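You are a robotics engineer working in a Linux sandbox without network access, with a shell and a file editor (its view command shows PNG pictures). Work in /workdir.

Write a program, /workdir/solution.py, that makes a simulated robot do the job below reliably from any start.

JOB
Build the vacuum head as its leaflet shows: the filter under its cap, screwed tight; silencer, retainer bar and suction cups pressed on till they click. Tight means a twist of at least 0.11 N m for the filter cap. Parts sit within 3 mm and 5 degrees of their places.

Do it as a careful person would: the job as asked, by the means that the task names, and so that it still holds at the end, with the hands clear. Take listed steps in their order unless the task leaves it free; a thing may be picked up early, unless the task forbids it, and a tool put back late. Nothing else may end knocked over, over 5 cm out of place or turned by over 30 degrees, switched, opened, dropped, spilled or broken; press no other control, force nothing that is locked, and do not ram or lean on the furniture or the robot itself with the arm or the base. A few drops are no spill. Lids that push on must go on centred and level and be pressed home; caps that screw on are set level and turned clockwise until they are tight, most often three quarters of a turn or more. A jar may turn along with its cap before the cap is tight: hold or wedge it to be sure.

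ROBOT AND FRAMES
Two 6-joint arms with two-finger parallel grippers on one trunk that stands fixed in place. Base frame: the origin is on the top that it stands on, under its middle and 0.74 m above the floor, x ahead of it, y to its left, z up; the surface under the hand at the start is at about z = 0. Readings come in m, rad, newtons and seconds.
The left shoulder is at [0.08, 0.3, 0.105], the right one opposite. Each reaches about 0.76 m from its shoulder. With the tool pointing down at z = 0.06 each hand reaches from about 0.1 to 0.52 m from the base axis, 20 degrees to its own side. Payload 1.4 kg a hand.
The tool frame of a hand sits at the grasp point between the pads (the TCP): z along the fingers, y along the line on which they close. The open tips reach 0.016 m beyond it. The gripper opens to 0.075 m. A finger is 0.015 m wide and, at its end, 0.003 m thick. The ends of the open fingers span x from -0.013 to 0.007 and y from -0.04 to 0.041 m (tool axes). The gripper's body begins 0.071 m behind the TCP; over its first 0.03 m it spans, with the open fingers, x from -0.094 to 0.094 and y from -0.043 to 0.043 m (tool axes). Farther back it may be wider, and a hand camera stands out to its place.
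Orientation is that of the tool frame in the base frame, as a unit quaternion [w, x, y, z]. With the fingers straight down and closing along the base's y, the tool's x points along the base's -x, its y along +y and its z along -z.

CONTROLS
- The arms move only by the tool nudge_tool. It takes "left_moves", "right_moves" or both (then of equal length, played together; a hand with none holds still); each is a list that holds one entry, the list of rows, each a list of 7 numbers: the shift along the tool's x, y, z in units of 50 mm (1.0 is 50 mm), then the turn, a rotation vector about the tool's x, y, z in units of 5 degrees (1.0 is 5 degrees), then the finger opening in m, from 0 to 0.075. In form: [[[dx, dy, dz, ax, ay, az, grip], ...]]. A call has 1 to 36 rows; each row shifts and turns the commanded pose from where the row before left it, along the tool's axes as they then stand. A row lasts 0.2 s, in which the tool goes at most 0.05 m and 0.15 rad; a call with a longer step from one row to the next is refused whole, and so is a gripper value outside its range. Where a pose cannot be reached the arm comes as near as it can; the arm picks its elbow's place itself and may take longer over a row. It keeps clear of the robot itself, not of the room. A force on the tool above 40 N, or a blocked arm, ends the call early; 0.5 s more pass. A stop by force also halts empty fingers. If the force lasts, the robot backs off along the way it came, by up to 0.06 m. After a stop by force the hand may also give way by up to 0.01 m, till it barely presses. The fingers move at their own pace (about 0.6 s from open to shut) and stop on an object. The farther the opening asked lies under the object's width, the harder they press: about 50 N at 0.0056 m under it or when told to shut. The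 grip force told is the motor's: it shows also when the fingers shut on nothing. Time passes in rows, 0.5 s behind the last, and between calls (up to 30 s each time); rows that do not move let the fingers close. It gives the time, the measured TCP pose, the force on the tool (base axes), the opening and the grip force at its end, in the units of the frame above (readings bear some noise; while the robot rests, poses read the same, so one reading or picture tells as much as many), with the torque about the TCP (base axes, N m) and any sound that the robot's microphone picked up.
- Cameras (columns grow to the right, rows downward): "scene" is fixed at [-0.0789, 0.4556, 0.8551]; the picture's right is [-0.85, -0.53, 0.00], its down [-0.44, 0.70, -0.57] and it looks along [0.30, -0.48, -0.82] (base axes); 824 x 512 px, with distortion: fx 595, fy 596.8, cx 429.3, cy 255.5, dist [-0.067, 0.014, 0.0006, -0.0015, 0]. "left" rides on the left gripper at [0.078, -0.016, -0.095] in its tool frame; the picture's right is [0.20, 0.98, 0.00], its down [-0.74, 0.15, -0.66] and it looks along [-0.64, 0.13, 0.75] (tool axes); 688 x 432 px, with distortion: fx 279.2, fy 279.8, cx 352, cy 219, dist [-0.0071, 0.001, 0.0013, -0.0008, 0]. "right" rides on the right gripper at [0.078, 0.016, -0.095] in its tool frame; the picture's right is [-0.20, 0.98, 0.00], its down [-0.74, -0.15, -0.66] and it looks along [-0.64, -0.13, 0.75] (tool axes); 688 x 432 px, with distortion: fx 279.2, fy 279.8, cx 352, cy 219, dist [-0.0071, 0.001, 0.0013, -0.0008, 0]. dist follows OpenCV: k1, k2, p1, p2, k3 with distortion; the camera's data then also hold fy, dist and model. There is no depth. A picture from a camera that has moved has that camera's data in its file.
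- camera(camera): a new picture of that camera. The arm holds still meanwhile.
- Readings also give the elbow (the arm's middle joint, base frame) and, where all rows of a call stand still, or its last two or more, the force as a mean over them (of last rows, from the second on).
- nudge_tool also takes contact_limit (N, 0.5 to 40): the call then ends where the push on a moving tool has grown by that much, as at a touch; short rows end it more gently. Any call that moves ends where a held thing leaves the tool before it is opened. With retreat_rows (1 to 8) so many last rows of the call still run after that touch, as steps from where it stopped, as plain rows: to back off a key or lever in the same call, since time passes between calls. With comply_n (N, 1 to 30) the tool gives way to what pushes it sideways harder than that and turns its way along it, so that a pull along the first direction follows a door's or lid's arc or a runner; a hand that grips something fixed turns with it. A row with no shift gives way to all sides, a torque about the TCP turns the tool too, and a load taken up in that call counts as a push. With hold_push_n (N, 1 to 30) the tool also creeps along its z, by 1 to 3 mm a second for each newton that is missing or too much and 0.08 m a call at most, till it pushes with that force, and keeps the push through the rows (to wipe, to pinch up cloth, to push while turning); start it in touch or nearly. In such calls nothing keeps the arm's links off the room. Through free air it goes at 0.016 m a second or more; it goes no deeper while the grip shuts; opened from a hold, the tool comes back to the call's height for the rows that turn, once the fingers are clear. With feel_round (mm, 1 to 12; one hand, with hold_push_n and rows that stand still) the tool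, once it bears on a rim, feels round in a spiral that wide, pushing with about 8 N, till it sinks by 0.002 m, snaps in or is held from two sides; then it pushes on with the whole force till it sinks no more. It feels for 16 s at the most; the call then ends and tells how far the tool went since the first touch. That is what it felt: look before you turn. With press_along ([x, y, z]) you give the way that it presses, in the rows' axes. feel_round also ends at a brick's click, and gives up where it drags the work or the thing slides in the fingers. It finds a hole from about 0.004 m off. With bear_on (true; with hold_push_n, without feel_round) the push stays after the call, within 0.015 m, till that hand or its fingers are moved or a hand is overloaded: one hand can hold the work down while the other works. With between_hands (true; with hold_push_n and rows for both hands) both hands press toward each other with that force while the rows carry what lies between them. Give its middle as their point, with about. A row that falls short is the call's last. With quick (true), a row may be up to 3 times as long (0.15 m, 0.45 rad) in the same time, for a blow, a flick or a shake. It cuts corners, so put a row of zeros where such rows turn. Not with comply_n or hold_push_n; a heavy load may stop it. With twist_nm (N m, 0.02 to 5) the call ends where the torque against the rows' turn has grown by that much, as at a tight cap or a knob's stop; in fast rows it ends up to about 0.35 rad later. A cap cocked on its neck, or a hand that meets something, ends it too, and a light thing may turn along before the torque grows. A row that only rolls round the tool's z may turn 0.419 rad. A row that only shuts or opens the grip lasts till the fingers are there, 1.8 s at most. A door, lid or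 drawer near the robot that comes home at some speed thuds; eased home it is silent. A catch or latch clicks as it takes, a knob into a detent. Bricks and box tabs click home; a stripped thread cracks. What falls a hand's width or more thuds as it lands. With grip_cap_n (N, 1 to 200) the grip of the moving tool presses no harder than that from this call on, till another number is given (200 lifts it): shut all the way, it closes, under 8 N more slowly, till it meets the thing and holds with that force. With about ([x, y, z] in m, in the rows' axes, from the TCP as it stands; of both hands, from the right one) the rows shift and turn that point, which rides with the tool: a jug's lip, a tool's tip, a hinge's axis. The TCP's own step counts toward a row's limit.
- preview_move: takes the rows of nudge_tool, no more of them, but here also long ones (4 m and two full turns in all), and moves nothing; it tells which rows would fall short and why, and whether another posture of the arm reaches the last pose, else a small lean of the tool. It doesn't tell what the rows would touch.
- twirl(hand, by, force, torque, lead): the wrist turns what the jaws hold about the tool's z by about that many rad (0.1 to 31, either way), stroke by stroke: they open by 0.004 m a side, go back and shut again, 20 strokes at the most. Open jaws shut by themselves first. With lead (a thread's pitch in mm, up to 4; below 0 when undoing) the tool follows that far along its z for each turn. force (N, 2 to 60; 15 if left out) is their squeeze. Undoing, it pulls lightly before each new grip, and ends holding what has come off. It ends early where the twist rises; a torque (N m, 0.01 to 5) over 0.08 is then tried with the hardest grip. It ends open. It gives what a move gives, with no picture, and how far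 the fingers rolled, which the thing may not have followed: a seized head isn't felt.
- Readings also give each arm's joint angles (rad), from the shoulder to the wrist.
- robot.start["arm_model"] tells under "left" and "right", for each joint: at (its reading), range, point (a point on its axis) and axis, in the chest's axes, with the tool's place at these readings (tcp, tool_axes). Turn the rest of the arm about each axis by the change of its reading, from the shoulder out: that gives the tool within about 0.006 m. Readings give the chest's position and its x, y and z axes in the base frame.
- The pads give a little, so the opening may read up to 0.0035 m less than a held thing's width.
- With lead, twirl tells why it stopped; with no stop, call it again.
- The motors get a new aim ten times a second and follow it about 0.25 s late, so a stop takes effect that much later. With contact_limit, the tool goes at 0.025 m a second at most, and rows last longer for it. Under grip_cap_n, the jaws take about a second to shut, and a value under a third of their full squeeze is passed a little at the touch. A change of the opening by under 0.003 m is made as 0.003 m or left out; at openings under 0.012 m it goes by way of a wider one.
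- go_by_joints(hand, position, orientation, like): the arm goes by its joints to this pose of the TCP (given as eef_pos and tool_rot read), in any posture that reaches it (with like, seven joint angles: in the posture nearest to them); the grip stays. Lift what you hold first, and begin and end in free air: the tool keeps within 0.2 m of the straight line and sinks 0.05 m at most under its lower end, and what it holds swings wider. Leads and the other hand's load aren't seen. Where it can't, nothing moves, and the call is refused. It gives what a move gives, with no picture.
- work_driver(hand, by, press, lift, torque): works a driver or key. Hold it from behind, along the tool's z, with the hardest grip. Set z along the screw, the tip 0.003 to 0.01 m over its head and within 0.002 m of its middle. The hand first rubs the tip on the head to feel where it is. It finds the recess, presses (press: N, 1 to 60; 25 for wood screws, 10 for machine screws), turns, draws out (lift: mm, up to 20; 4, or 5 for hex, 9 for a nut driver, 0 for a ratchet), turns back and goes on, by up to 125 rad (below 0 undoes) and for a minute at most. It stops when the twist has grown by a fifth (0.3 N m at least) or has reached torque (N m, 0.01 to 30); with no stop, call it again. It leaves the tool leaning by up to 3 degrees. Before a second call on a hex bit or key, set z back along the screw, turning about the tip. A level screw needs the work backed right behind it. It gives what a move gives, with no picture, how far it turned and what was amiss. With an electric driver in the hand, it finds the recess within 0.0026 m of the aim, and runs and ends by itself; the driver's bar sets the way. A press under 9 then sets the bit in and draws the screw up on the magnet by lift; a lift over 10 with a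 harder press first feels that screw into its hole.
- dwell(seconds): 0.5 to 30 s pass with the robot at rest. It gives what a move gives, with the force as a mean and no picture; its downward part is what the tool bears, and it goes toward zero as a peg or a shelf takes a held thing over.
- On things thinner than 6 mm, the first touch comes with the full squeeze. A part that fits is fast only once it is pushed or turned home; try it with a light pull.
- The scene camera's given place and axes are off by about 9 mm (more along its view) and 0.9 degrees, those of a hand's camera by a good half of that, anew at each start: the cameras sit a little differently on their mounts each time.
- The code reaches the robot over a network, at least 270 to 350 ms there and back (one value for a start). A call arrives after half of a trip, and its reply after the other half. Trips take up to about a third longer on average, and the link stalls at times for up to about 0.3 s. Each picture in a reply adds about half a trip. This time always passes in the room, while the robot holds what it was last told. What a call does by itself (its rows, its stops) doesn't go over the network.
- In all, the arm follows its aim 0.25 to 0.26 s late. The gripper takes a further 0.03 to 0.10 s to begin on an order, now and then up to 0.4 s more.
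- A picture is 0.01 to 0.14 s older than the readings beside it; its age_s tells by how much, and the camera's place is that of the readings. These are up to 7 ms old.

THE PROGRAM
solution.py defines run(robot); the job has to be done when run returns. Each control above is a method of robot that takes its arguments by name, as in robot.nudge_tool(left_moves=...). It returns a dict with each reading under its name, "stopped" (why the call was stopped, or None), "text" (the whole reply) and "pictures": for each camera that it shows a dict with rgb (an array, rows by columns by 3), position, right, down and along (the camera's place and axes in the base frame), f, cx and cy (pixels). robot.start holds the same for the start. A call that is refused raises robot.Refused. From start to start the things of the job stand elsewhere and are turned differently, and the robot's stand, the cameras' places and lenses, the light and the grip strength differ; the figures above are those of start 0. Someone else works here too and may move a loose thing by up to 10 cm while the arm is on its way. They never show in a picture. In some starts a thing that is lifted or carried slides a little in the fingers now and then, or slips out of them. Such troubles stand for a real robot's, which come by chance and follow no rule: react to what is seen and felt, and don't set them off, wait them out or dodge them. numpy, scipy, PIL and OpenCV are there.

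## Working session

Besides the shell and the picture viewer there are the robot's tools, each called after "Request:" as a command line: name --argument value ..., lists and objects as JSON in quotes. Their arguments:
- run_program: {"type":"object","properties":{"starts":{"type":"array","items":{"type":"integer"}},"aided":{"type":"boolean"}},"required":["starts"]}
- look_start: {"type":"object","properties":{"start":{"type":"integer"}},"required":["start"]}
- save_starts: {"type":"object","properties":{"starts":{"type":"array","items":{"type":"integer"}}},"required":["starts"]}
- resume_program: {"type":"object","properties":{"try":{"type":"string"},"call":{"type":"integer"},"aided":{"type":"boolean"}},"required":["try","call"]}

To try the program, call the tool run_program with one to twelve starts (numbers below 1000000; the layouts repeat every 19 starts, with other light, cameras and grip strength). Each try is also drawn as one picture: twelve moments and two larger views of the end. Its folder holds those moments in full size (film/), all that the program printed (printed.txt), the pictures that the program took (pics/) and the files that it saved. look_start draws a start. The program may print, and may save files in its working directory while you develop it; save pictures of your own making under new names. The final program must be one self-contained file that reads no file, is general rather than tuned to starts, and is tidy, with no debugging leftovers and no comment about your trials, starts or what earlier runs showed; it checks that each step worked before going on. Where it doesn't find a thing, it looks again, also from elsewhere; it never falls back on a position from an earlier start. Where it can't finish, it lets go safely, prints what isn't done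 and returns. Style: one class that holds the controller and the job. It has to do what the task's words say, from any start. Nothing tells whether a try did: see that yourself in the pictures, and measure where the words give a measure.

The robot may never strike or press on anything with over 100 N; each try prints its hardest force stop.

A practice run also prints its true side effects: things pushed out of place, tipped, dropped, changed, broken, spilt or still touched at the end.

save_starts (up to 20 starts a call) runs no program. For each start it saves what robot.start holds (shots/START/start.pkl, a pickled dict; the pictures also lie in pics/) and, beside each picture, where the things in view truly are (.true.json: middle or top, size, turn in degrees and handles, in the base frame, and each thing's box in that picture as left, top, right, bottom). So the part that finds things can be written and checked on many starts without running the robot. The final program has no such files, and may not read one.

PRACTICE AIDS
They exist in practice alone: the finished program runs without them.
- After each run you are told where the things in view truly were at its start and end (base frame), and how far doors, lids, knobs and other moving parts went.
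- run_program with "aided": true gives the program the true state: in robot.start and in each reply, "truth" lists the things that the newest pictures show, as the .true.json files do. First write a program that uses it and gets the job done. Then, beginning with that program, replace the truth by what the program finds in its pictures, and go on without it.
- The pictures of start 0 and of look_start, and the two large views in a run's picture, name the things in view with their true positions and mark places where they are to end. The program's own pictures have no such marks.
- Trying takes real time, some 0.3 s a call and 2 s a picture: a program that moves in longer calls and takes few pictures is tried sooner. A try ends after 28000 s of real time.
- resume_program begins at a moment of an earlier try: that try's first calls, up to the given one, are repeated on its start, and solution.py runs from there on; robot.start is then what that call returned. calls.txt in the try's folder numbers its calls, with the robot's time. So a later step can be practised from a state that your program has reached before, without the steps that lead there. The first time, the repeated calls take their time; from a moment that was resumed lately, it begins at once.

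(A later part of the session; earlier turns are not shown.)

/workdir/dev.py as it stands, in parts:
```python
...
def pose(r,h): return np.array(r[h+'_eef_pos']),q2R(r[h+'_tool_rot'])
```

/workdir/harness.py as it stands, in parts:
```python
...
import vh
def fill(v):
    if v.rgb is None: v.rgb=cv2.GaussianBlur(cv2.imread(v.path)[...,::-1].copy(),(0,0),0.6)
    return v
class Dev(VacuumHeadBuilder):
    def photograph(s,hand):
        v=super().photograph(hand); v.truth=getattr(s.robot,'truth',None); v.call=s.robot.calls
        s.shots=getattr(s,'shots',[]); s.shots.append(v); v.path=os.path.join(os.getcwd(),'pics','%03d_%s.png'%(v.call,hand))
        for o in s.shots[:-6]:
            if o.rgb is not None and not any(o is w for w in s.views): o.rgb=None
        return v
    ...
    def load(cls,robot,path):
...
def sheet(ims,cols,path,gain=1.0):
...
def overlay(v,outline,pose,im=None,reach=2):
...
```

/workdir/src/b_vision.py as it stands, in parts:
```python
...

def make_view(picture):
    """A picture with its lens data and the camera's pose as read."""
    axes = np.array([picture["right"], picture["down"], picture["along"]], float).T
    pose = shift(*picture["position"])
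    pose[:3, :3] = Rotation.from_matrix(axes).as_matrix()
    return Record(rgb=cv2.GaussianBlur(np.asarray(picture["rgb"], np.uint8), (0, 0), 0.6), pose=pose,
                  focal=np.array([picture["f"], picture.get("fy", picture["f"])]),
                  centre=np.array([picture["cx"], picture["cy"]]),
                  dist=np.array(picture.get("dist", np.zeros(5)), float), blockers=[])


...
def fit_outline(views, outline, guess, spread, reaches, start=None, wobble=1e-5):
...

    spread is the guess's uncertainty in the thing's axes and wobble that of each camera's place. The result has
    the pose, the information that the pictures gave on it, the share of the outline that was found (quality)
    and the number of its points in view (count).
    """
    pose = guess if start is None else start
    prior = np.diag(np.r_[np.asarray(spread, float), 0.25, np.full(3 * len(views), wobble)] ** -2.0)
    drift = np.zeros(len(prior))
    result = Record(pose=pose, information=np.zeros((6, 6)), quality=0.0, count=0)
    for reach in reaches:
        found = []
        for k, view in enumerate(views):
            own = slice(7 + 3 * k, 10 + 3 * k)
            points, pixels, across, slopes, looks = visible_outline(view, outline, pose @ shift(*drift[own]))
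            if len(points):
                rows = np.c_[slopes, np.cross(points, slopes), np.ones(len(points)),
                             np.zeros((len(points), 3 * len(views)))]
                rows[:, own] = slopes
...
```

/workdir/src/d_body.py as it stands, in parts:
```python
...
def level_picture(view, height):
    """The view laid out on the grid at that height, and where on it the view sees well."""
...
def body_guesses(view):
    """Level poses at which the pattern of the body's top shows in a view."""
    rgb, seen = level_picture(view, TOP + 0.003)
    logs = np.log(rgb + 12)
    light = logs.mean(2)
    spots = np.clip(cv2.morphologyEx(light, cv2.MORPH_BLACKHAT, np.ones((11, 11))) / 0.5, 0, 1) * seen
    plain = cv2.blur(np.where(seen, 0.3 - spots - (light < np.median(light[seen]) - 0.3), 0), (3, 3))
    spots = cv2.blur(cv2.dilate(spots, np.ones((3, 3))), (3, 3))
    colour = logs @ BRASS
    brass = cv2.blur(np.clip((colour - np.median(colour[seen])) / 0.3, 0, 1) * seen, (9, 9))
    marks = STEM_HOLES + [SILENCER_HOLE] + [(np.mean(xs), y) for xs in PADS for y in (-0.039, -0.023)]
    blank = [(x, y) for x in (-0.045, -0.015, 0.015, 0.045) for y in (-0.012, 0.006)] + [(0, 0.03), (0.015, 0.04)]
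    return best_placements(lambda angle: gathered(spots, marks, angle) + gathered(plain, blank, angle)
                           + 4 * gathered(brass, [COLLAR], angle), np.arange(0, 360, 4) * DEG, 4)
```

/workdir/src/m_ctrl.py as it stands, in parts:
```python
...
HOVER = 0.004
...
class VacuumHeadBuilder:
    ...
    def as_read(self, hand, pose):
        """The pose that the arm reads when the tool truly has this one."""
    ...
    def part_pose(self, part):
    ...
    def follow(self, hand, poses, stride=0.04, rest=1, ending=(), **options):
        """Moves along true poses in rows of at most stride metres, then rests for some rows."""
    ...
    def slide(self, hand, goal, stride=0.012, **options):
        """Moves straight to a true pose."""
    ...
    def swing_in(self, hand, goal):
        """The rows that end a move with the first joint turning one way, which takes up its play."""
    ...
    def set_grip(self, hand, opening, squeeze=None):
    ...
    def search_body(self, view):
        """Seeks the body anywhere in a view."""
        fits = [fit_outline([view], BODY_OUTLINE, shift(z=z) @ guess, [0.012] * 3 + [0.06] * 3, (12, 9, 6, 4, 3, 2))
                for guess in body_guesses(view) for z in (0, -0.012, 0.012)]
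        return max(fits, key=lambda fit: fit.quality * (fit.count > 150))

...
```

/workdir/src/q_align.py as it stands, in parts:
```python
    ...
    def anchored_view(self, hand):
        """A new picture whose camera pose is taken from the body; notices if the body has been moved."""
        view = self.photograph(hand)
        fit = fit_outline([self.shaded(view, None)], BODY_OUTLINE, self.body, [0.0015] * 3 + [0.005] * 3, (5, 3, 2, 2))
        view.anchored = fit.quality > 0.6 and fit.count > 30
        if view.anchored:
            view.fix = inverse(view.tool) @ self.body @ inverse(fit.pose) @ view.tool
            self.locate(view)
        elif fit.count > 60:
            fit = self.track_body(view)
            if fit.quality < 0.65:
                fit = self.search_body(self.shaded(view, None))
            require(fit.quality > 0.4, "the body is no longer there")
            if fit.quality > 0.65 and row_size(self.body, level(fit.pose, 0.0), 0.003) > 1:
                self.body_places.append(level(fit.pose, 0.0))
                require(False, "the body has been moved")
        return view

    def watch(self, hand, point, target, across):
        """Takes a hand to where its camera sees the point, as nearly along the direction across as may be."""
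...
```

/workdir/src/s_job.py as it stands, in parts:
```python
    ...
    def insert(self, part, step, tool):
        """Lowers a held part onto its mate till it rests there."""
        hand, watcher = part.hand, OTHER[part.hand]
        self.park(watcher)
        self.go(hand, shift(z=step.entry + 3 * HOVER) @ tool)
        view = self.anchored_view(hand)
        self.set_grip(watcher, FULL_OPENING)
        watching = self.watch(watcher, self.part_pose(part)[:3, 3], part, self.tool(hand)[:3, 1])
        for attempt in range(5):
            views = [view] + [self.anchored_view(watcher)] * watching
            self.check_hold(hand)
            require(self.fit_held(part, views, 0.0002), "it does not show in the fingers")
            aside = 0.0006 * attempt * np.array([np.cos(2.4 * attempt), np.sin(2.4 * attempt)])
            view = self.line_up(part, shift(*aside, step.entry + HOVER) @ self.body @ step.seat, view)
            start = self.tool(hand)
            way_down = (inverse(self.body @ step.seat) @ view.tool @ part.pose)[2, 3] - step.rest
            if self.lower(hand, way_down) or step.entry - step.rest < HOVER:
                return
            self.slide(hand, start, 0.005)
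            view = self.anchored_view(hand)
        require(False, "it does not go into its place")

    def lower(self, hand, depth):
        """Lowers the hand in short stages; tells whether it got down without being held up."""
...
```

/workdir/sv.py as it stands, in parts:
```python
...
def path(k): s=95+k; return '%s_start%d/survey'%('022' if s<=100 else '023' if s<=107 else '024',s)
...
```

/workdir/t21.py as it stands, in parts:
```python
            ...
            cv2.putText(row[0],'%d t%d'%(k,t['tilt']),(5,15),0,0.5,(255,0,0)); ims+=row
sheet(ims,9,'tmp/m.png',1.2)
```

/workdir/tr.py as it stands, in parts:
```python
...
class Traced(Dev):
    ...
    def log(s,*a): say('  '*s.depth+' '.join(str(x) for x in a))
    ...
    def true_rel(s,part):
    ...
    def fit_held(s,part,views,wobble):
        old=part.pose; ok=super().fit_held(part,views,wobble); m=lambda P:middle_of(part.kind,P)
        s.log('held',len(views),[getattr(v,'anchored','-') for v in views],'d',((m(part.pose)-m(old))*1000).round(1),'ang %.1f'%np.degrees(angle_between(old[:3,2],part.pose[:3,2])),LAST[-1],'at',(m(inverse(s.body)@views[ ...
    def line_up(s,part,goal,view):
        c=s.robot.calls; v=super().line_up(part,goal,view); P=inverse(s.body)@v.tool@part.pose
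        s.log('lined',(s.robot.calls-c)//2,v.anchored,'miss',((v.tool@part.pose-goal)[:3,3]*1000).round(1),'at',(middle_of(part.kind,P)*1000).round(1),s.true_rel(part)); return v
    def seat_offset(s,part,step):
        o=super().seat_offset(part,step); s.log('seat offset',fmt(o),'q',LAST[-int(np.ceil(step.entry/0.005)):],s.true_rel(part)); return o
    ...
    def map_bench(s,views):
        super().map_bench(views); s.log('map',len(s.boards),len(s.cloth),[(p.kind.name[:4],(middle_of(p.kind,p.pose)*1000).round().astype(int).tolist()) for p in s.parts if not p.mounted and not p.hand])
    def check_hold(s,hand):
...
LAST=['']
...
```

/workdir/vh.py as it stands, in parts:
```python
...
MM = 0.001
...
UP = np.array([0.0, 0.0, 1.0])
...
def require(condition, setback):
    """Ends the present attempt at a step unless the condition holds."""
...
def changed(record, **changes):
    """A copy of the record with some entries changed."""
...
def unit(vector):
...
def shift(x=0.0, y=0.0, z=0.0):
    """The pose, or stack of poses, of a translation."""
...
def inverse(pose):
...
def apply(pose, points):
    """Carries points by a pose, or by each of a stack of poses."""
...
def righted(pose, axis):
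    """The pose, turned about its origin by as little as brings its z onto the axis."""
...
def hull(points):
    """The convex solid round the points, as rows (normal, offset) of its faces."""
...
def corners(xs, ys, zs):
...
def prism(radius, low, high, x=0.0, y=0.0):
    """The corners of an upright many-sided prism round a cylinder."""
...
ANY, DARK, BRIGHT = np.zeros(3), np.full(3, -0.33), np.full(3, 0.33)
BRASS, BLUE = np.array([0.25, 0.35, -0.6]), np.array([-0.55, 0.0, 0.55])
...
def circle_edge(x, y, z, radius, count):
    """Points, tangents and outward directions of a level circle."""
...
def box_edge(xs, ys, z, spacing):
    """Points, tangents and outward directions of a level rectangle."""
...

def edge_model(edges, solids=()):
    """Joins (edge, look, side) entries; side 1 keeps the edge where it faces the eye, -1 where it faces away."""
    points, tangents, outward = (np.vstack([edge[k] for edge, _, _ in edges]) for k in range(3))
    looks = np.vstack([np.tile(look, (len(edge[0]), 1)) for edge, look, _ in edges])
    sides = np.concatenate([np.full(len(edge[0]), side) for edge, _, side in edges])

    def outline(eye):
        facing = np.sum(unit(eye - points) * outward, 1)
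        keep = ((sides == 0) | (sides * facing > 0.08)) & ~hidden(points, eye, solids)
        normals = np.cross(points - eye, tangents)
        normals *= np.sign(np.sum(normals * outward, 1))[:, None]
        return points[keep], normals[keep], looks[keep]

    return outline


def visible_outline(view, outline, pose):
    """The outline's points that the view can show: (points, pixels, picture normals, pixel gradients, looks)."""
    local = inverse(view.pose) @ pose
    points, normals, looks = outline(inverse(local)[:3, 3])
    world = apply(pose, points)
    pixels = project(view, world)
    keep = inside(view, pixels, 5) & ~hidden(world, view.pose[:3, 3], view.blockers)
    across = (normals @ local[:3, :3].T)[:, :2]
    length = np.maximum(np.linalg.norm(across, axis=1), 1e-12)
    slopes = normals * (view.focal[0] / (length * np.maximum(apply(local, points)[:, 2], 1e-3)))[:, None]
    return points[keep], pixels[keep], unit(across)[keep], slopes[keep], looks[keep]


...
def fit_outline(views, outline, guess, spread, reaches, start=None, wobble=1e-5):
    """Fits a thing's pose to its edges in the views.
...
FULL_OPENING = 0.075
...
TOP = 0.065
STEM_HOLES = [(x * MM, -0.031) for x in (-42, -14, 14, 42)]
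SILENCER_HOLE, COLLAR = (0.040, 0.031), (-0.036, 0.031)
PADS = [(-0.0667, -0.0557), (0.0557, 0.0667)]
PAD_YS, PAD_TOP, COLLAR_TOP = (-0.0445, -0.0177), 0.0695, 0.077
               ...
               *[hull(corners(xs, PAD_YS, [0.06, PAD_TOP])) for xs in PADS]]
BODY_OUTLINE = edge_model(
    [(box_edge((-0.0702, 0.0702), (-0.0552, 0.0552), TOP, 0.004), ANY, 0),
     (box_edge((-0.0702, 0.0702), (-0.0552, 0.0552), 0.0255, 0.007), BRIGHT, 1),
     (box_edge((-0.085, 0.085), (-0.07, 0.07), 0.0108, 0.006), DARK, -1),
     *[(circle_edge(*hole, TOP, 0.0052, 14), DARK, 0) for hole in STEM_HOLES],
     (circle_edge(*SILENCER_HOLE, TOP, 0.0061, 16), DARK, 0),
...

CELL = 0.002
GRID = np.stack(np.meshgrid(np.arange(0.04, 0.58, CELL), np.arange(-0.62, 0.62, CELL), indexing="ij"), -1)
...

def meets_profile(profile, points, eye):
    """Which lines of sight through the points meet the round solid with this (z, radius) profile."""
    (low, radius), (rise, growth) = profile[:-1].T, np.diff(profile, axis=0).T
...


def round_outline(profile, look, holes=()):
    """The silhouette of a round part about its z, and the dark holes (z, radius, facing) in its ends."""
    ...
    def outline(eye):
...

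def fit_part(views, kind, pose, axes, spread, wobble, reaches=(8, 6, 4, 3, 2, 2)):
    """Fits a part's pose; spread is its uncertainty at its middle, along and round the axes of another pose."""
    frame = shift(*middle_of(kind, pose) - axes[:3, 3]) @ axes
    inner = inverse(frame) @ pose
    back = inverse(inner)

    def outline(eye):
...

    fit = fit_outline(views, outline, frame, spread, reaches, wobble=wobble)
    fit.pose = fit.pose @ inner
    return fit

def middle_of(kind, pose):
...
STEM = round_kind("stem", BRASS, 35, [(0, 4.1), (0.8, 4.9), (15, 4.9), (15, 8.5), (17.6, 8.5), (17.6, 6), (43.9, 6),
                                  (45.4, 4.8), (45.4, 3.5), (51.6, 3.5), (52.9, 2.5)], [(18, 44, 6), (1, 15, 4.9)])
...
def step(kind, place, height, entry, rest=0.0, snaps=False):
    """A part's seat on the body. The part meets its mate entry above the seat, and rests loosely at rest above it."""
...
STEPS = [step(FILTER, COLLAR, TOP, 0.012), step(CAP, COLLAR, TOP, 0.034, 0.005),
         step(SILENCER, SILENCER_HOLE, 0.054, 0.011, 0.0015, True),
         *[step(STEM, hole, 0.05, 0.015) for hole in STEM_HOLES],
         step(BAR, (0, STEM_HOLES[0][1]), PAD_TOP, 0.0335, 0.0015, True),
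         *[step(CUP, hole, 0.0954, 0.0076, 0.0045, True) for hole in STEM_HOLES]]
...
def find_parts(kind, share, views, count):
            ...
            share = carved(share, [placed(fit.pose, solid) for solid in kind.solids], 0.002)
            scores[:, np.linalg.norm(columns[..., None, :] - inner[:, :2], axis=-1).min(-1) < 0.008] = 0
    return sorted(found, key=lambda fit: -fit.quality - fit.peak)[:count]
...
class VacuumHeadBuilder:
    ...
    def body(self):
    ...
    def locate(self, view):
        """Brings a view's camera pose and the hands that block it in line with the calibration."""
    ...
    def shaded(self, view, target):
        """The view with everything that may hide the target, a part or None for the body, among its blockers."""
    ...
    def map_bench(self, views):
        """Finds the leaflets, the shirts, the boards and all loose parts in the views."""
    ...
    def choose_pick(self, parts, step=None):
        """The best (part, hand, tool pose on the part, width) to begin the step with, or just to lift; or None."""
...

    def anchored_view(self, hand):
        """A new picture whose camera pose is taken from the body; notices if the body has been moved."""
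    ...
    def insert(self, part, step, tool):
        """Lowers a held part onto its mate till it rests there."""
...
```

```bash
cd /workdir; cat > v.py <<'E'
"""v.py RUN/pkl first last [cols scale]: montage of shots by call number, with the body outline"""
from harness import *
b=Dev.load(None,sys.argv[1]); lo,hi=int(sys.argv[2]),int(sys.argv[3]); cols=int(sys.argv[4]) if len(sys.argv)>4 else 3; sc=float(sys.argv[5]) if len(sys.argv)>5 else 0.72
ims=[]
for v in b.shots:
    if lo<=v.call<=hi:
        fill(v); im=v.rgb
        if len(sys.argv)>6: im=overlay(v,BODY_OUTLINE,b.body)
        im=cv2.resize(im[::-1,::-1],None,fx=sc,fy=sc,interpolation=cv2.INTER_AREA); cv2.putText(im,'%d %s %s'%(v.call,v.hand,getattr(v,'anchored','')),(5,15),0,0.5,(255,0,0)); ims.append(im)
sheet(ims,cols,'tmp/m.png',1.3)
E
python3 v.py 025_start1/s2 119 131 2 1.0 o
```

```text
[ WARN:0@0.402] global loadsave.cpp:275 findDecoder imread_('/workdir/runs/025_start1/pics/165_left.png'): can't open/read file: check file path/integrity
Traceback (most recent call last):
  File "/workdir/v.py", line 3, in <module>
    b=Dev.load(None,sys.argv[1]); lo,hi=int(sys.argv[2]),int(sys.argv[3]); cols=int(sys.argv[4]) if len(sys.argv)>4 else 3; sc=float(sys.argv[5]) if len(sys.argv)>5 else 0.72
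  File "/workdir/harness.py", line 27, in load
    for v in b.views: fill(v)
                      ~~~~^^^
  File "/workdir/harness.py", line 7, in fill
    if v.rgb is None: v.rgb=cv2.GaussianBlur(cv2.imread(v.path)[...,::-1].copy(),(0,0),0.6)
                                             ~~~~~~~~~~~~~~~~~~^^^^^^^^^^
TypeError: 'NoneType' object is not subscriptable
```

View /workdir/tmp/m.png

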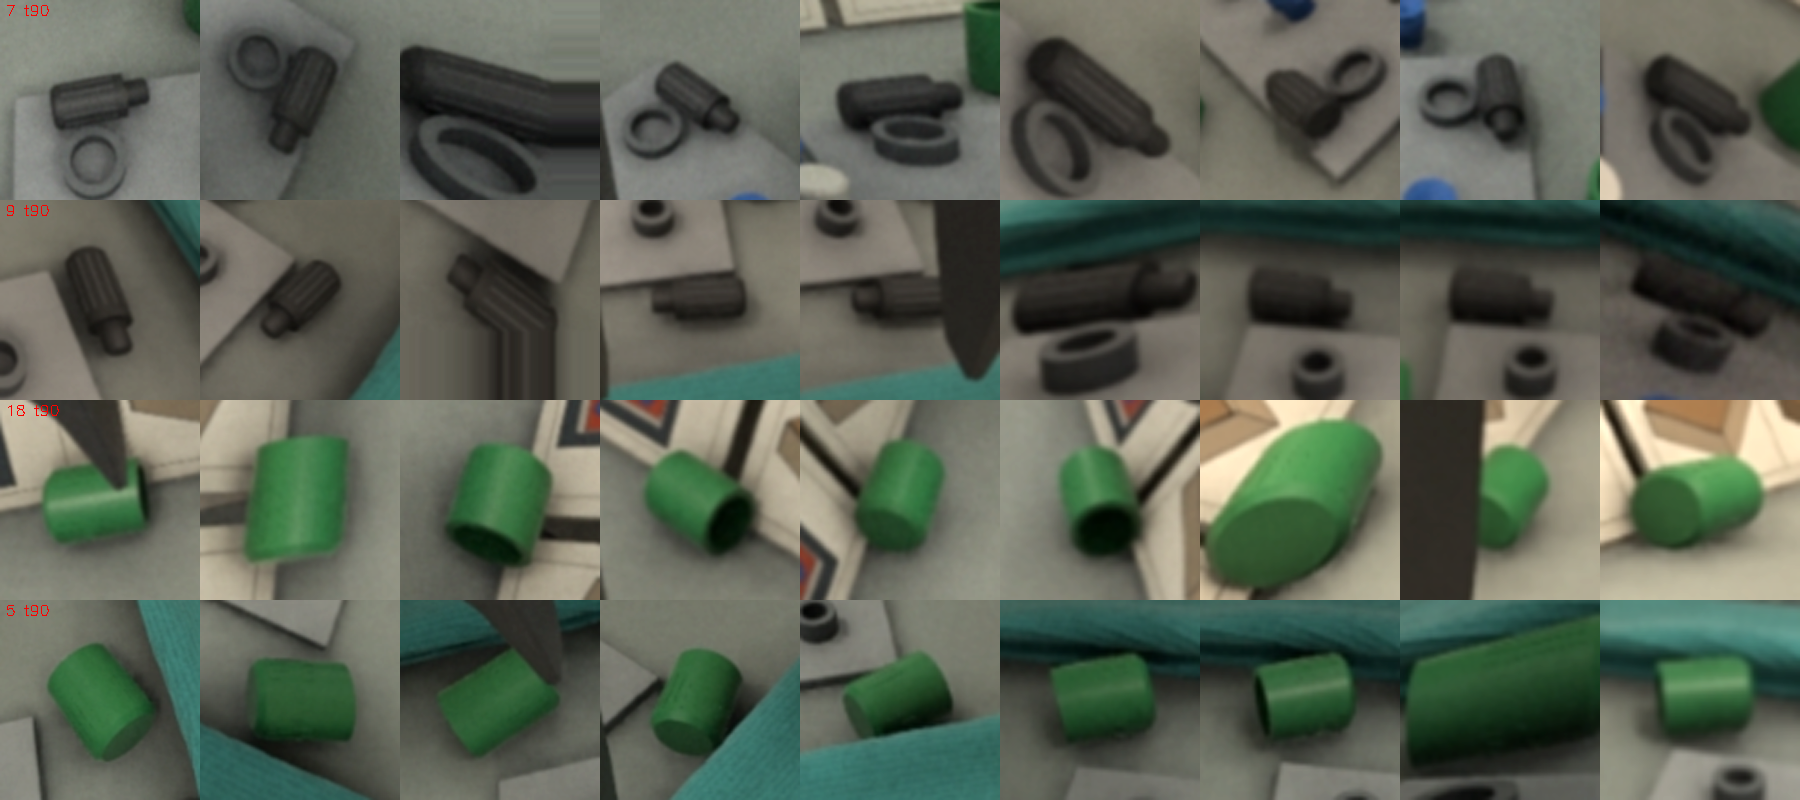

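```bash
cd /workdir; ls runs/025_start1/pics | grep png | tr '\n' ' '; echo; grep -c camera runs/025_start1/calls.txt; ls runs/025_start0/pics | grep -c png;  grep -c camera runs/025_start0/calls.txt
```

```text
000_left.png 000_right.png 000_scene.png 006_left.png 008_left.png 011_left.png 013_left.png 016_left.png 019_left.png 021_left.png 024_left.png 026_left.png 029_left.png 032_left.png 037_right.png 040_right.png 042_right.png 045_right.png 047_right.png 050_right.png 052_right.png 055_right.png 058_right.png 060_right.png 063_right.png 066_right.png 068_right.png 071_right.png 073_right.png 076_right.png 078_right.png 081_right.png 083_right.png 087_left.png 089_left.png 092_left.png 095_left.png 097_left.png 100_left.png 102_left.png 104_left.png 108_left.png 115_left.png 119_right.png 121_left.png 123_left.png 125_left.png 127_left.png 135_left.png 136_right.png 141_right.png 148_right.png 151_left.png 153_right.png 155_right.png 158_right.png 160_right.png 163_right.png 167_left.png 169_right.png 171_right.png 173_right.png 175_right.png 185_right.png 186_left.png 188_right.png 197_left.png 200_left.png 202_left.png 204_left.png 206_left.png 208_left.png 211_left.png 213_left.png 215_left.png 217_left.png 222_right.png 224_right.png 226_right.png 228_right.png 230_right.png 232_right.png 235_right.png 237_right.png 239_right.png 241_right.png 245_right.png 251_right.png 254_left.png 257_right.png 259_right.png 269_right.png 270_left.png 275_left.png 316_left.png 320_right.png 329_right.png 330_left.png 339_left.png 343_right.png 345_left.png 347_left.png 349_left.png 360_left.png 361_right.png 366_left.png 372_left.png 375_right.png 377_left.png 379_left.png 381_left.png 383_left.png 391_left.png 392_right.png 396_left.png 402_left.png 405_right.png 407_left.png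 416_left.png 417_right.png 421_left.png 429_left.png 430_right.png 439_right.png 442_left.png 444_right.png 446_right.png 448_right.png 450_right.png 457_right.png 458_left.png 463_left.png 471_left.png 472_right.png 478_left.png 479_right.png 487_right.png 490_left.png 492_right.png 494_right.png 496_right.png 498_right.png 505_right.png 506_left.png 511_left.png 518_left.png 521_right.png 523_left.png 541_left.png 542_right.png 546_left.png 552_left.png 555_right.png 557_left.png 559_left.png 561_left.png 563_left.png 574_left.png 575_right.png 579_right.png 585_right.png 588_left.png 590_right.png 592_right.png 604_right.png 605_left.png 609_right.png 615_right.png 618_left.png 620_right.png 622_right.png 624_right.png 626_right.png 637_right.png 638_left.png 643_right.png 649_right.png 652_left.png 654_right.png 656_right.png 658_right.png 660_right.png 671_right.png 672_left.png 
181
131
128
```

```bash
cd /workdir; python3 - <<'E'
s=open('harness.py').read()
s=s.replace("v.path=os.path.join(os.getcwd(),'pics','%03d_%s.png'%(v.call,hand))","v.path=(os.getcwd(),COUNT[0]); COUNT[0]+=1")
s=s.replace("""    if v.rgb is None: v.rgb=cv2.GaussianBlur(cv2.imread(v.path)[...,::-1].copy(),(0,0),0.6)
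""","""    if v.rgb is None:
        fs=sorted((f for f in os.listdir(v.path[0]+'/pics') if f.endswith('png') and not f.startswith('000')),key=lambda f:int(f.split('_')[0]))
        f=fs[v.path[1]]; assert v.hand in f
        v.rgb=cv2.GaussianBlur(cv2.imread(v.path[0]+'/pics/'+f)[...,::-1].copy(),(0,0),0.6)
""")
s=s.replace("def fill(v):","COUNT=[0]\ndef fill(v):")
s=s.replace("        for v in b.views: fill(v)\n","""        for v in b.views+getattr(b,'shots',[]):
            if isinstance(getattr(v,'path',0),str): v.path=(os.path.dirname(os.path.dirname(v.path)),[w.call for w in b.shots].index(v.call))
        for v in b.views: fill(v)
""")
open('harness.py','w').write(s)
E
python3 v.py 025_start1/s2 119 131 2 1.0 o
```

```text
(no output)
```

View /workdir/tmp/m.png

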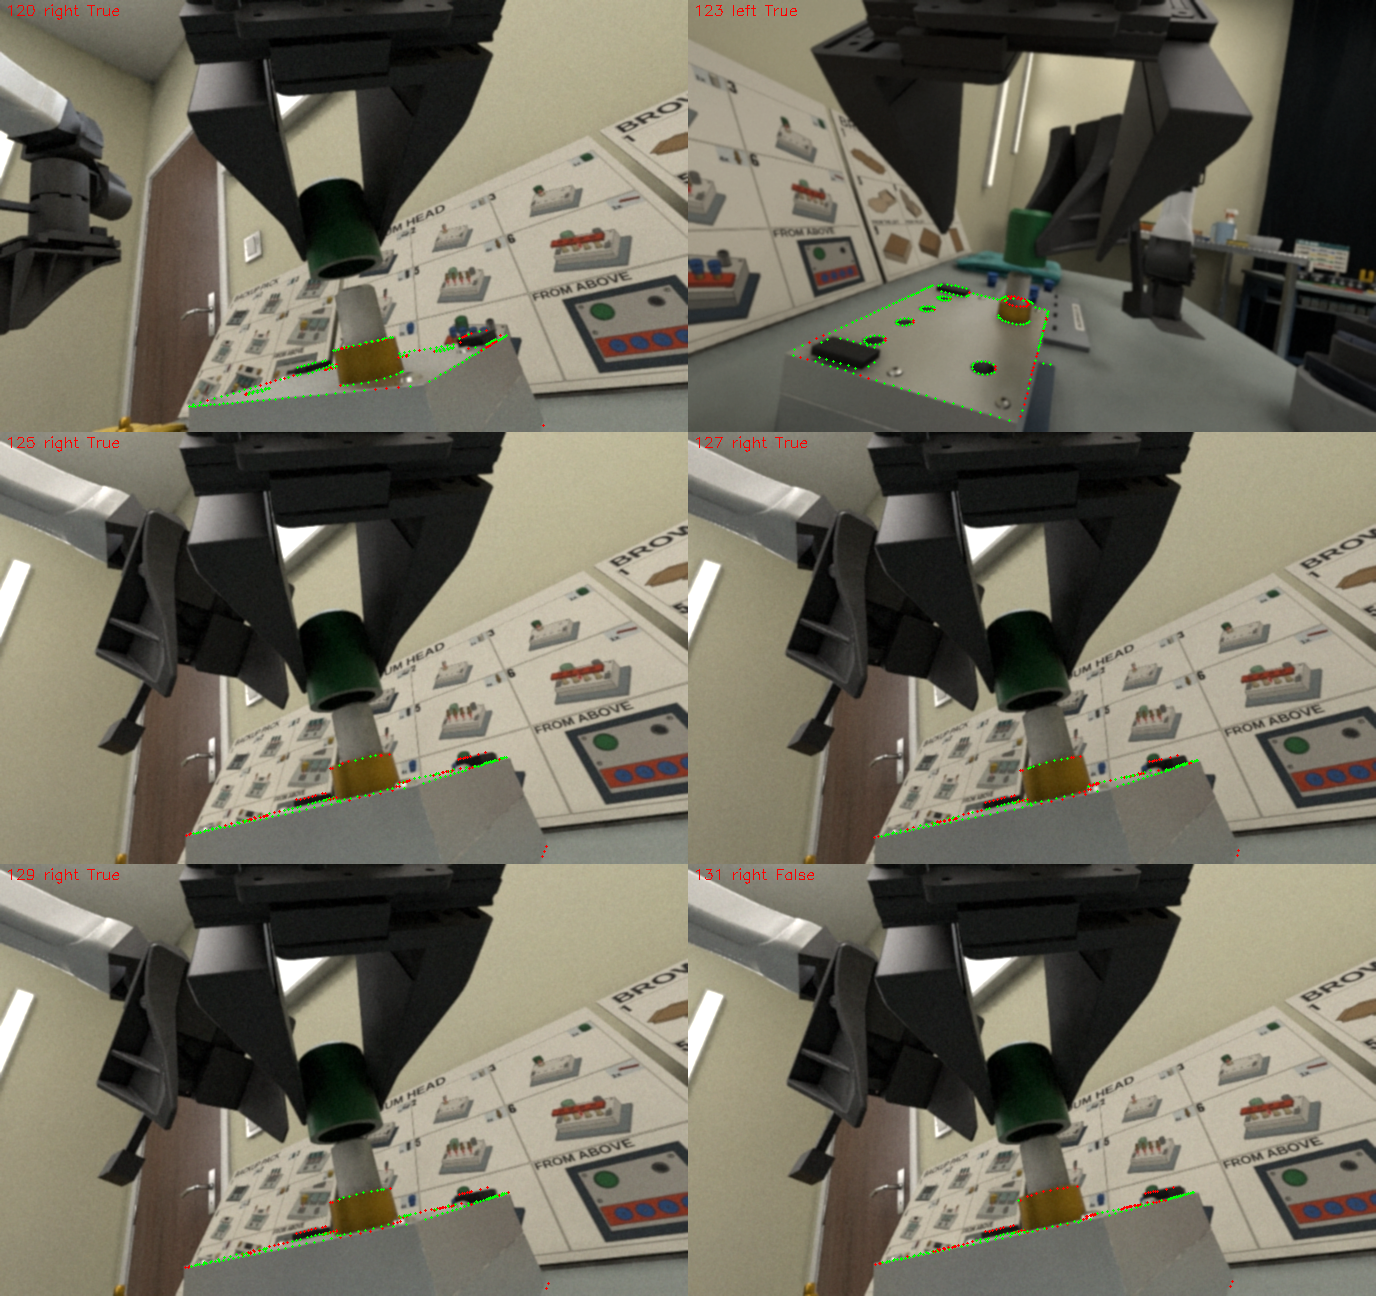

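```bash
cd /workdir; export OMP_NUM_THREADS=1 OPENBLAS_NUM_THREADS=1; cat > tmp/mem.py <<'E'
import sys; sys.path.insert(0,'/workdir')
from harness import *
import resource
b=Dev.load(None,'025_start0/s1'); print(resource.getrusage(0).ru_maxrss/1e3)
b.parts=[]; t=time.time(); b.map_bench(b.views); print(resource.getrusage(0).ru_maxrss/1e3,time.time()-t)
p=[p for p in b.parts if p.kind is STEM]; b.choose_pick(p,STEPS[3]); print(resource.getrusage(0).ru_maxrss/1e3,time.time()-t)
E
python3 tmp/mem.py; free -m
```

```text
130.552
430.484 27.258495330810547
430.484 32.3351993560791
               total        used        free      shared  buff/cache   available
Mem:            3984         304        3551          13         354        3680
Swap:              0           0           0
```

```bash
cd /workdir; export OMP_NUM_THREADS=1 OPENBLAS_NUM_THREADS=1; cat > tmp/mem.py <<'E'
import sys; sys.path.insert(0,'/workdir')
from harness import *
import resource,tracemalloc
b=Dev.load(None,'025_start0/s1'); print(resource.getrusage(0).ru_maxrss/1e3)
tracemalloc.start()
for n in ('vote','find_leaflets','find_cloth','find_boards','find_parts','carved','template_scores'):
    def w(f,n):
        def g(*a,**k):
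            c=tracemalloc.get_traced_memory()[0]; tracemalloc.reset_peak(); t=time.time(); r=f(*a,**k)
            if n!='carved' or tracemalloc.get_traced_memory()[1]-c>2e7: print(n,'before %.0f peak %.0f rss %.0f t %.1f'%(c/1e6,tracemalloc.get_traced_memory()[1]/1e6,resource.getrusage(0).ru_maxrss/1e3,time.time()-t))
            return r
        return g
    setattr(vh,n,w(getattr(vh,n),n))
b.parts=[]; t=time.time(); b.map_bench(b.views); print(resource.getrusage(0).ru_maxrss/1e3,time.time()-t)
E
python3 tmp/mem.py
```

```text
131.088
vote before 57 peak 164 rss 330 t 4.3
find_leaflets before 81 peak 92 rss 330 t 0.1
find_cloth before 81 peak 83 rss 330 t 0.0
find_boards before 81 peak 127 rss 330 t 5.4
vote before 81 peak 188 rss 355 t 4.4
template_scores before 84 peak 100 rss 355 t 0.3
find_parts before 83 peak 227 rss 392 t 0.7
template_scores before 84 peak 121 rss 392 t 0.8
find_parts before 84 peak 248 rss 434 t 2.9
template_scores before 84 peak 121 rss 434 t 0.8
find_parts before 84 peak 248 rss 434 t 9.2
template_scores before 84 peak 122 rss 434 t 0.8
find_parts before 84 peak 249 rss 434 t 13.1
carved before 81 peak 112 rss 434 t 0.1
template_scores before 84 peak 122 rss 434 t 0.8
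carved before 117 peak 143 rss 434 t 0.0
find_parts before 84 peak 249 rss 434 t 4.3
carved before 81 peak 105 rss 434 t 0.1
template_scores before 84 peak 109 rss 434 t 0.5
find_parts before 84 peak 236 rss 434 t 2.5
434.216 50.132373332977295
```

```bash
cd /workdir; python3 - <<'E'
import re
e=open('src/e_parts.py').read()
i=e.index('def meets_profile'); j=e.index('def fit_part')
block=e[i:j]; e=e[:i]+e[j:]
old=e[e.index('    inner = inverse(frame) @ pose\n'):e.index('    fit.pose = fit.pose @ inner')]
e=e.replace(old,"""    inner = inverse(frame) @ pose
    fit = fit_outline(views, moved_outline(kind.outline, inner), frame, spread, reaches, wobble=wobble)
""")
open('src/e_parts.py','w').write(e)
v=open('src/b_vision.py').read()
v=v.replace("def visible_outline(",block+'''def moved_outline(outline, pose):
    back = inverse(pose)

    def moved(eye):
        points, normals, looks = outline(apply(back, eye))
        return apply(pose, points), normals @ back[:3, :3], looks

    return moved


def visible_outline(''')
v=v.replace("def edge_model(",'''def upright_edges(xs, ys, zs):
    """Points, tangents and outward directions of the upright edges of a box round the origin."""
    points = corners(xs, ys, zs)
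    return points, np.tile(UP, (len(points), 1)), unit(np.sign(points) * [1, 1, 0])


def edge_model(''')
open('src/b_vision.py','w').write(v)
d=open('src/d_body.py').read()
old=d[d.index('BODY_OUTLINE = edge_model('):d.index('CELL = 0.002')]
d=d.replace(old,'''BLOCK = (-0.0702, 0.0702), (-0.0552, 0.0552)
BODY_CORES = [hull(corners([-0.0695, 0.0695], [-0.0545, 0.0545], [0.027, 0.0645])),
              hull(prism(0.0115, 0.06, 0.0765, *COLLAR)),
              *[hull(corners(np.add(xs, [MM, -MM]), np.add(PAD_YS, [MM, -MM]), [0.06, 0.069])) for xs in PADS]]
BODY_SIDES = edge_model([(box_edge(*BLOCK, TOP, 0.004), ANY, 1), (box_edge(*BLOCK, 0.0255, 0.007), BRIGHT, 1),
                         (upright_edges(*BLOCK, np.arange(0.03, 0.063, 0.004)), ANY, 0),
                         (box_edge((-0.085, 0.085), (-0.07, 0.07), 0.0108, 0.006), DARK, -1),
                         *[(box_edge(xs, PAD_YS, PAD_TOP, 0.004), DARK, -1) for xs in PADS]], BODY_CORES)
BODY_TOP = edge_model([(box_edge(*BLOCK, TOP, 0.004), ANY, -1),
                       *[(circle_edge(*hole, TOP, 0.0052, 14), DARK, 0) for hole in STEM_HOLES],
                       (circle_edge(*SILENCER_HOLE, TOP, 0.0061, 16), DARK, 0),
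                       (circle_edge(*COLLAR, COLLAR_TOP, 0.00925, 20), DARK, 0),
                       *[(box_edge(xs, PAD_YS, TOP, 0.004), DARK, 1) for xs in PADS]], BODY_CORES)
BODY_COLLAR = moved_outline(round_outline(np.array([(TOP, 0.01265), (COLLAR_TOP, 0.01265)]), BRASS), shift(*COLLAR))


def body_outline(eye):
    """The body's edges; those on its top count only if it isn't seen edge-on."""
    pieces = [BODY_SIDES, BODY_COLLAR] + [BODY_TOP] * bool(unit(eye - TOP * UP)[2] > 0.14)
    return tuple(np.vstack(column) for column in zip(*(piece(eye) for piece in pieces)))


''')
open('src/d_body.py','w').write(d)
f=open('src/f_find.py').read()
f=f.replace("columns[..., None, :] - inner[:, :2]","columns[..., None, :] - inner[::4, :2]")
open('src/f_find.py','w').write(f)
E
sed -i 's/BODY_OUTLINE/body_outline/g' src/*.py v.py; cp vh.py tmp/vh_old.py; python3 build.py
cat > t30.py <<'E'
from harness import *
sys.path.insert(0,'tmp'); import vh_old
b=Dev.load(None,sys.argv[1]); lo,hi=int(sys.argv[2]),int(sys.argv[3])
b.parts=[p for p in b.parts if p.mounted and p.kind.name in sys.argv[4:]]
for v in b.shots:
    if lo<=v.call<=hi and hasattr(v,'anchored'):
        fill(v); v.fix=np.eye(4); b.locate(v); s=b.shaded(v,None); out=[]
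        for o in (vh_old.BODY_OUTLINE,body_outline):
            f=fit_outline([s],o,b.body,[0.0015]*3+[0.005]*3,(5,3,2,2)); fix=inverse(b.body)@b.body@inverse(f.pose)@v.tool-inverse(b.body)@v.tool
            out.append('q%.2f/%3d %s'%(f.quality,f.count,(fix[:3,3]*1000).round(1)))
        print(v.call,v.hand,'el %.2f'%unit(apply(inverse(b.body),v.pose[:3,3])-TOP*UP)[2],*out,sep='  ')
E
python3 t30.py 025_start1/s2 85 230 filter
```

```text
91  left  el 0.91  q0.97/132 [ 0.2  0.4 -0.3]  q0.97/152 [ 0.2  0.3 -0.2]
94  right  el 0.21  q0.84/256 [-0.   0.7  0.3]  q0.85/292 [-0.2  0.9  0.3]
96  left  el 0.87  q0.99/134 [0.3 0.2 0.1]  q0.97/154 [0.3 0.2 0.1]
98  left  el 0.87  q0.98/127 [0.3 0.1 0.1]  q0.99/147 [0.2 0.  0.1]
100  left  el 0.87  q0.98/132 [0.5 0.2 0.1]  q0.97/152 [0.5 0.1 0.2]
102  left  el 0.87  q0.98/130 [ 0.3  0.2 -0.1]  q0.99/150 [ 0.3  0.2 -0. ]
109  left  el 0.88  q0.99/146 [0.6 0.2 0.1]  q0.98/166 [0.5 0.2 0.1]
110  right  el 0.21  q0.78/258 [0.  1.  0.3]  q0.80/292 [0.  1.  0.4]
120  right  el 0.08  q0.75/206 [ 0. -1. -0.]  q0.85/127 [-0.3  0.7  0.1]
123  left  el 0.39  q0.95/243 [-0.1  0.5  0.2]  q0.92/242 [-0.   0.6  0.3]
125  right  el 0.01  q0.65/202 [ 0.1 -1.2  0.1]  q0.74/140 [-0.4  0.7  0. ]
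127  right  el 0.02  q0.59/207 [ 0.6 -1.3  0.1]  q0.76/139 [0.2 0.2 0.1]
129  right  el 0.02  q0.61/204 [ 1.2 -1.3 -0. ]  q0.71/139 [-0.4  0.6  0.1]
131  right  el 0.01  q0.56/201 [-0.3 -0.9  0.1]  q0.75/140 [-0.6  0.4 -0. ]
134  right  el 0.06  q0.71/206 [ 0.6 -1.3 -0.3]  q0.86/133 [ 0.2  0.2 -0.2]
137  left  el 0.35  q0.87/274 [-0.1  0.1  0.1]  q0.88/316 [-0.1  0.2  0.1]
139  right  el 0.02  q0.61/208 [ 1.1 -1.3 -0. ]  q0.70/142 [-0.6  0.1  0. ]
141  right  el 0.02  q0.65/204 [-0.2 -1.   0.4]  q0.71/140 [-0.2  0.9  0.3]
143  right  el 0.02  q0.60/205 [ 0.5 -2.2 -0.1]  q0.72/141 [ 0.   1.2 -0.1]
145  right  el 0.02  q0.62/207 [ 0.9 -1.9  0.2]  q0.74/138 [0.1 0.8 0.3]
154  right  el 0.01  q0.62/205 [ 0.7 -1.5 -0.1]  q0.76/140 [ 1.   0.7 -0.1]
155  left  el 0.35  q0.86/273 [ 0.2 -0.1  0.1]  q0.87/314 [0.1 0.  0.1]
157  right  el -0.01  q0.59/196 [-0.9 -1.6  0.1]  q0.83/134 [-0.2  0.3 -0.2]
214  right  el 0.10  q0.79/207 [-0.3 -0.5 -0.2]  q0.89/124 [-0.3 -0.1 -0.2]
217  left  el 0.35  q0.89/268 [0.1 0.3 0.1]  q0.90/310 [0.1 0.4 0.1]
219  right  el 0.03  q0.65/207 [ 0.9 -1.2 -0.3]  q0.79/141 [-0.4  1.1 -0.2]
221  right  el 0.03  q0.66/206 [ 0.5 -1.5  0.2]  q0.78/141 [-0.2  0.6  0.2]
```

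```bash
cd /workdir; python3 - <<'E'
q=open('src/q_align.py').read()
i=q.index('    def line_up(')
q=q[:i]+'''    def line_up(self, part, goal, hands):
        """Brings a held part to a pose over the body till the hands' pictures show it there; gives its pose."""
        hand, spots = part.hand, part.kind.balls[:, :3]
        for moves in range(6):
            views = [self.anchored_view(looker) for looker in hands]
            self.check_hold(hand)
            require(self.fit_held(part, views, 0.0002), "it does not show in the fingers")
            now = views[0].tool @ part.pose
            wanted = shift(*goal[:3, 3] - now[:3, 3]) @ righted(now, UP)
            if not part.kind.round:
                wanted = min(goal @ part.kind.turns, key=lambda pose: -pose[:3, 0] @ now[:3, 0])
            miss = apply(wanted, spots) - apply(now, spots)
            allowed = 0.0004 + 0.0001 * moves + 0.02 * spots[:, 2]
            if moves == 5 or (np.linalg.norm(miss[:, :2], axis=1) < allowed).all() and abs(miss[:, 2].mean()) < 0.003:
                return now
            tool = wanted @ inverse(now) @ self.tool(hand)
            self.follow(hand, [shift(z=0.005) @ tool], 0.01, rest=0, ending=self.swing_in(hand, shift(z=0.005) @ tool)
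                        + list(self.as_read(hand, shift(z=np.array([0.0025, 0, 0])) @ tool)))
'''
q=q.replace("fit = fit_outline([self.shaded(view, None)], body_outline, self.body, [0.0015] * 3 + [0.005] * 3, (5, 3, 2, 2))","fit = fit_outline([self.shaded(view, None)], body_outline, self.body, [0.0015] * 3 + [0.005] * 3, (5, 3, 2, 2))")
q=q.replace("        elif fit.count > 60:\n","        elif fit.count > 60 and fit.quality < 0.5:\n")
open('src/q_align.py','w').write(q)
s=open('src/s_job.py').read()
i=s.index("        view = self.anchored_view(hand)\n        self.set_grip(watcher"); j=s.index('        require(False, "it does not go into its place")')
s=s[:i]+'''        self.set_grip(watcher, FULL_OPENING)
        hands = [hand] + [watcher] * self.watch(watcher, self.part_pose(part)[:3, 3], part, self.tool(hand)[:3, 1])
        for attempt in range(5):
            aside = 0.0006 * attempt * np.array([np.cos(2.4 * attempt), np.sin(2.4 * attempt)])
            pose = self.line_up(part, shift(*aside, step.entry + HOVER) @ self.body @ step.seat, hands)
            start = self.tool(hand)
            if self.lower(hand, pose[2, 3] - step.seat[2, 3] - step.rest) or step.entry - step.rest < HOVER:
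                return
            self.slide(hand, start, 0.005)
'''+s[j:]
open('src/s_job.py','w').write(s)
d=open('src/d_body.py').read()
d=d.replace("""    rgb, seen = level_picture(view, TOP + 0.003)
""","""    rgb, seen = level_picture(view, TOP + 0.003)
    if not seen.any():
        return []
""")
open('src/d_body.py','w').write(d)
m=open('src/m_ctrl.py').read()
m=m.replace("return max(fits, key=lambda fit: fit.quality * (fit.count > 150))","return max(fits, key=lambda fit: fit.quality * (fit.count > 150), default=NO_FIT)")
open('src/m_ctrl.py','w').write(m)
v=open('src/b_vision.py').read()
v=v.replace("    result = Record(pose=pose, information=np.zeros((6, 6)), quality=0.0, count=0)\n","    result = changed(NO_FIT, pose=pose)\n")
v=v.replace("\n\ndef make_view(","NO_FIT = Record(pose=np.eye(4), information=np.zeros((6, 6)), quality=0.0, count=0)\n\n\ndef make_view(")
open('src/b_vision.py','w').write(v)
t=open('tr.py').read()
i=t.index("    def line_up("); j=t.index("    def seat_offset(")
t=t[:i]+'''    def line_up(s,part,goal,hands):
        c=s.robot.calls; s.lining=True; P=super().line_up(part,goal,hands); s.lining=False
        s.log('lined',(s.robot.calls-c)//(1+len(hands)),[v.anchored for v in s.shots[-len(hands):]],LAST[-1],'miss',((P-goal)[:3,3]*1000).round(1),'at',(middle_of(part.kind,inverse(s.body)@P)*1000).round(1),s.true_rel(part)); return P
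'''+t[j:]
t=t.replace("""        s.log('held',len(views)""","""        if not ok or wobble>0.0005 or np.abs(m(part.pose)-m(old)).max()>0.001: s.log('held',len(views)""")
t=t.replace("(p.kind.name[:4],(middle_of(p.kind,p.pose)*1000).round().astype(int).tolist())","p.kind.name[-3:]").replace("s.log('map',len(s.boards),len(s.cloth),[","s.log('map',len(s.boards),len(s.cloth),*[")
open('tr.py','w').write(t)
E
python3 build.py; python3 -c "import solution"; sed -n 1,12p src/b_vision.py
```

```text
# ---------------------------------------------------------------- pictures

ANY, DARK, BRIGHT = np.zeros(3), np.full(3, -0.33), np.full(3, 0.33)
BRASS, BLUE = np.array([0.25, 0.35, -0.6]), np.array([-0.55, 0.0, 0.55])
GREEN, ORANGE = np.array([-0.45, 0.8, -0.35]), np.array([0.6, -0.3, -0.3])
NO_FIT = Record(pose=np.eye(4), information=np.zeros((6, 6)), quality=0.0, count=0)


def make_view(picture):
    """A picture with its lens data and the camera's pose as read."""
    axes = np.array([picture["right"], picture["down"], picture["along"]], float).T
```

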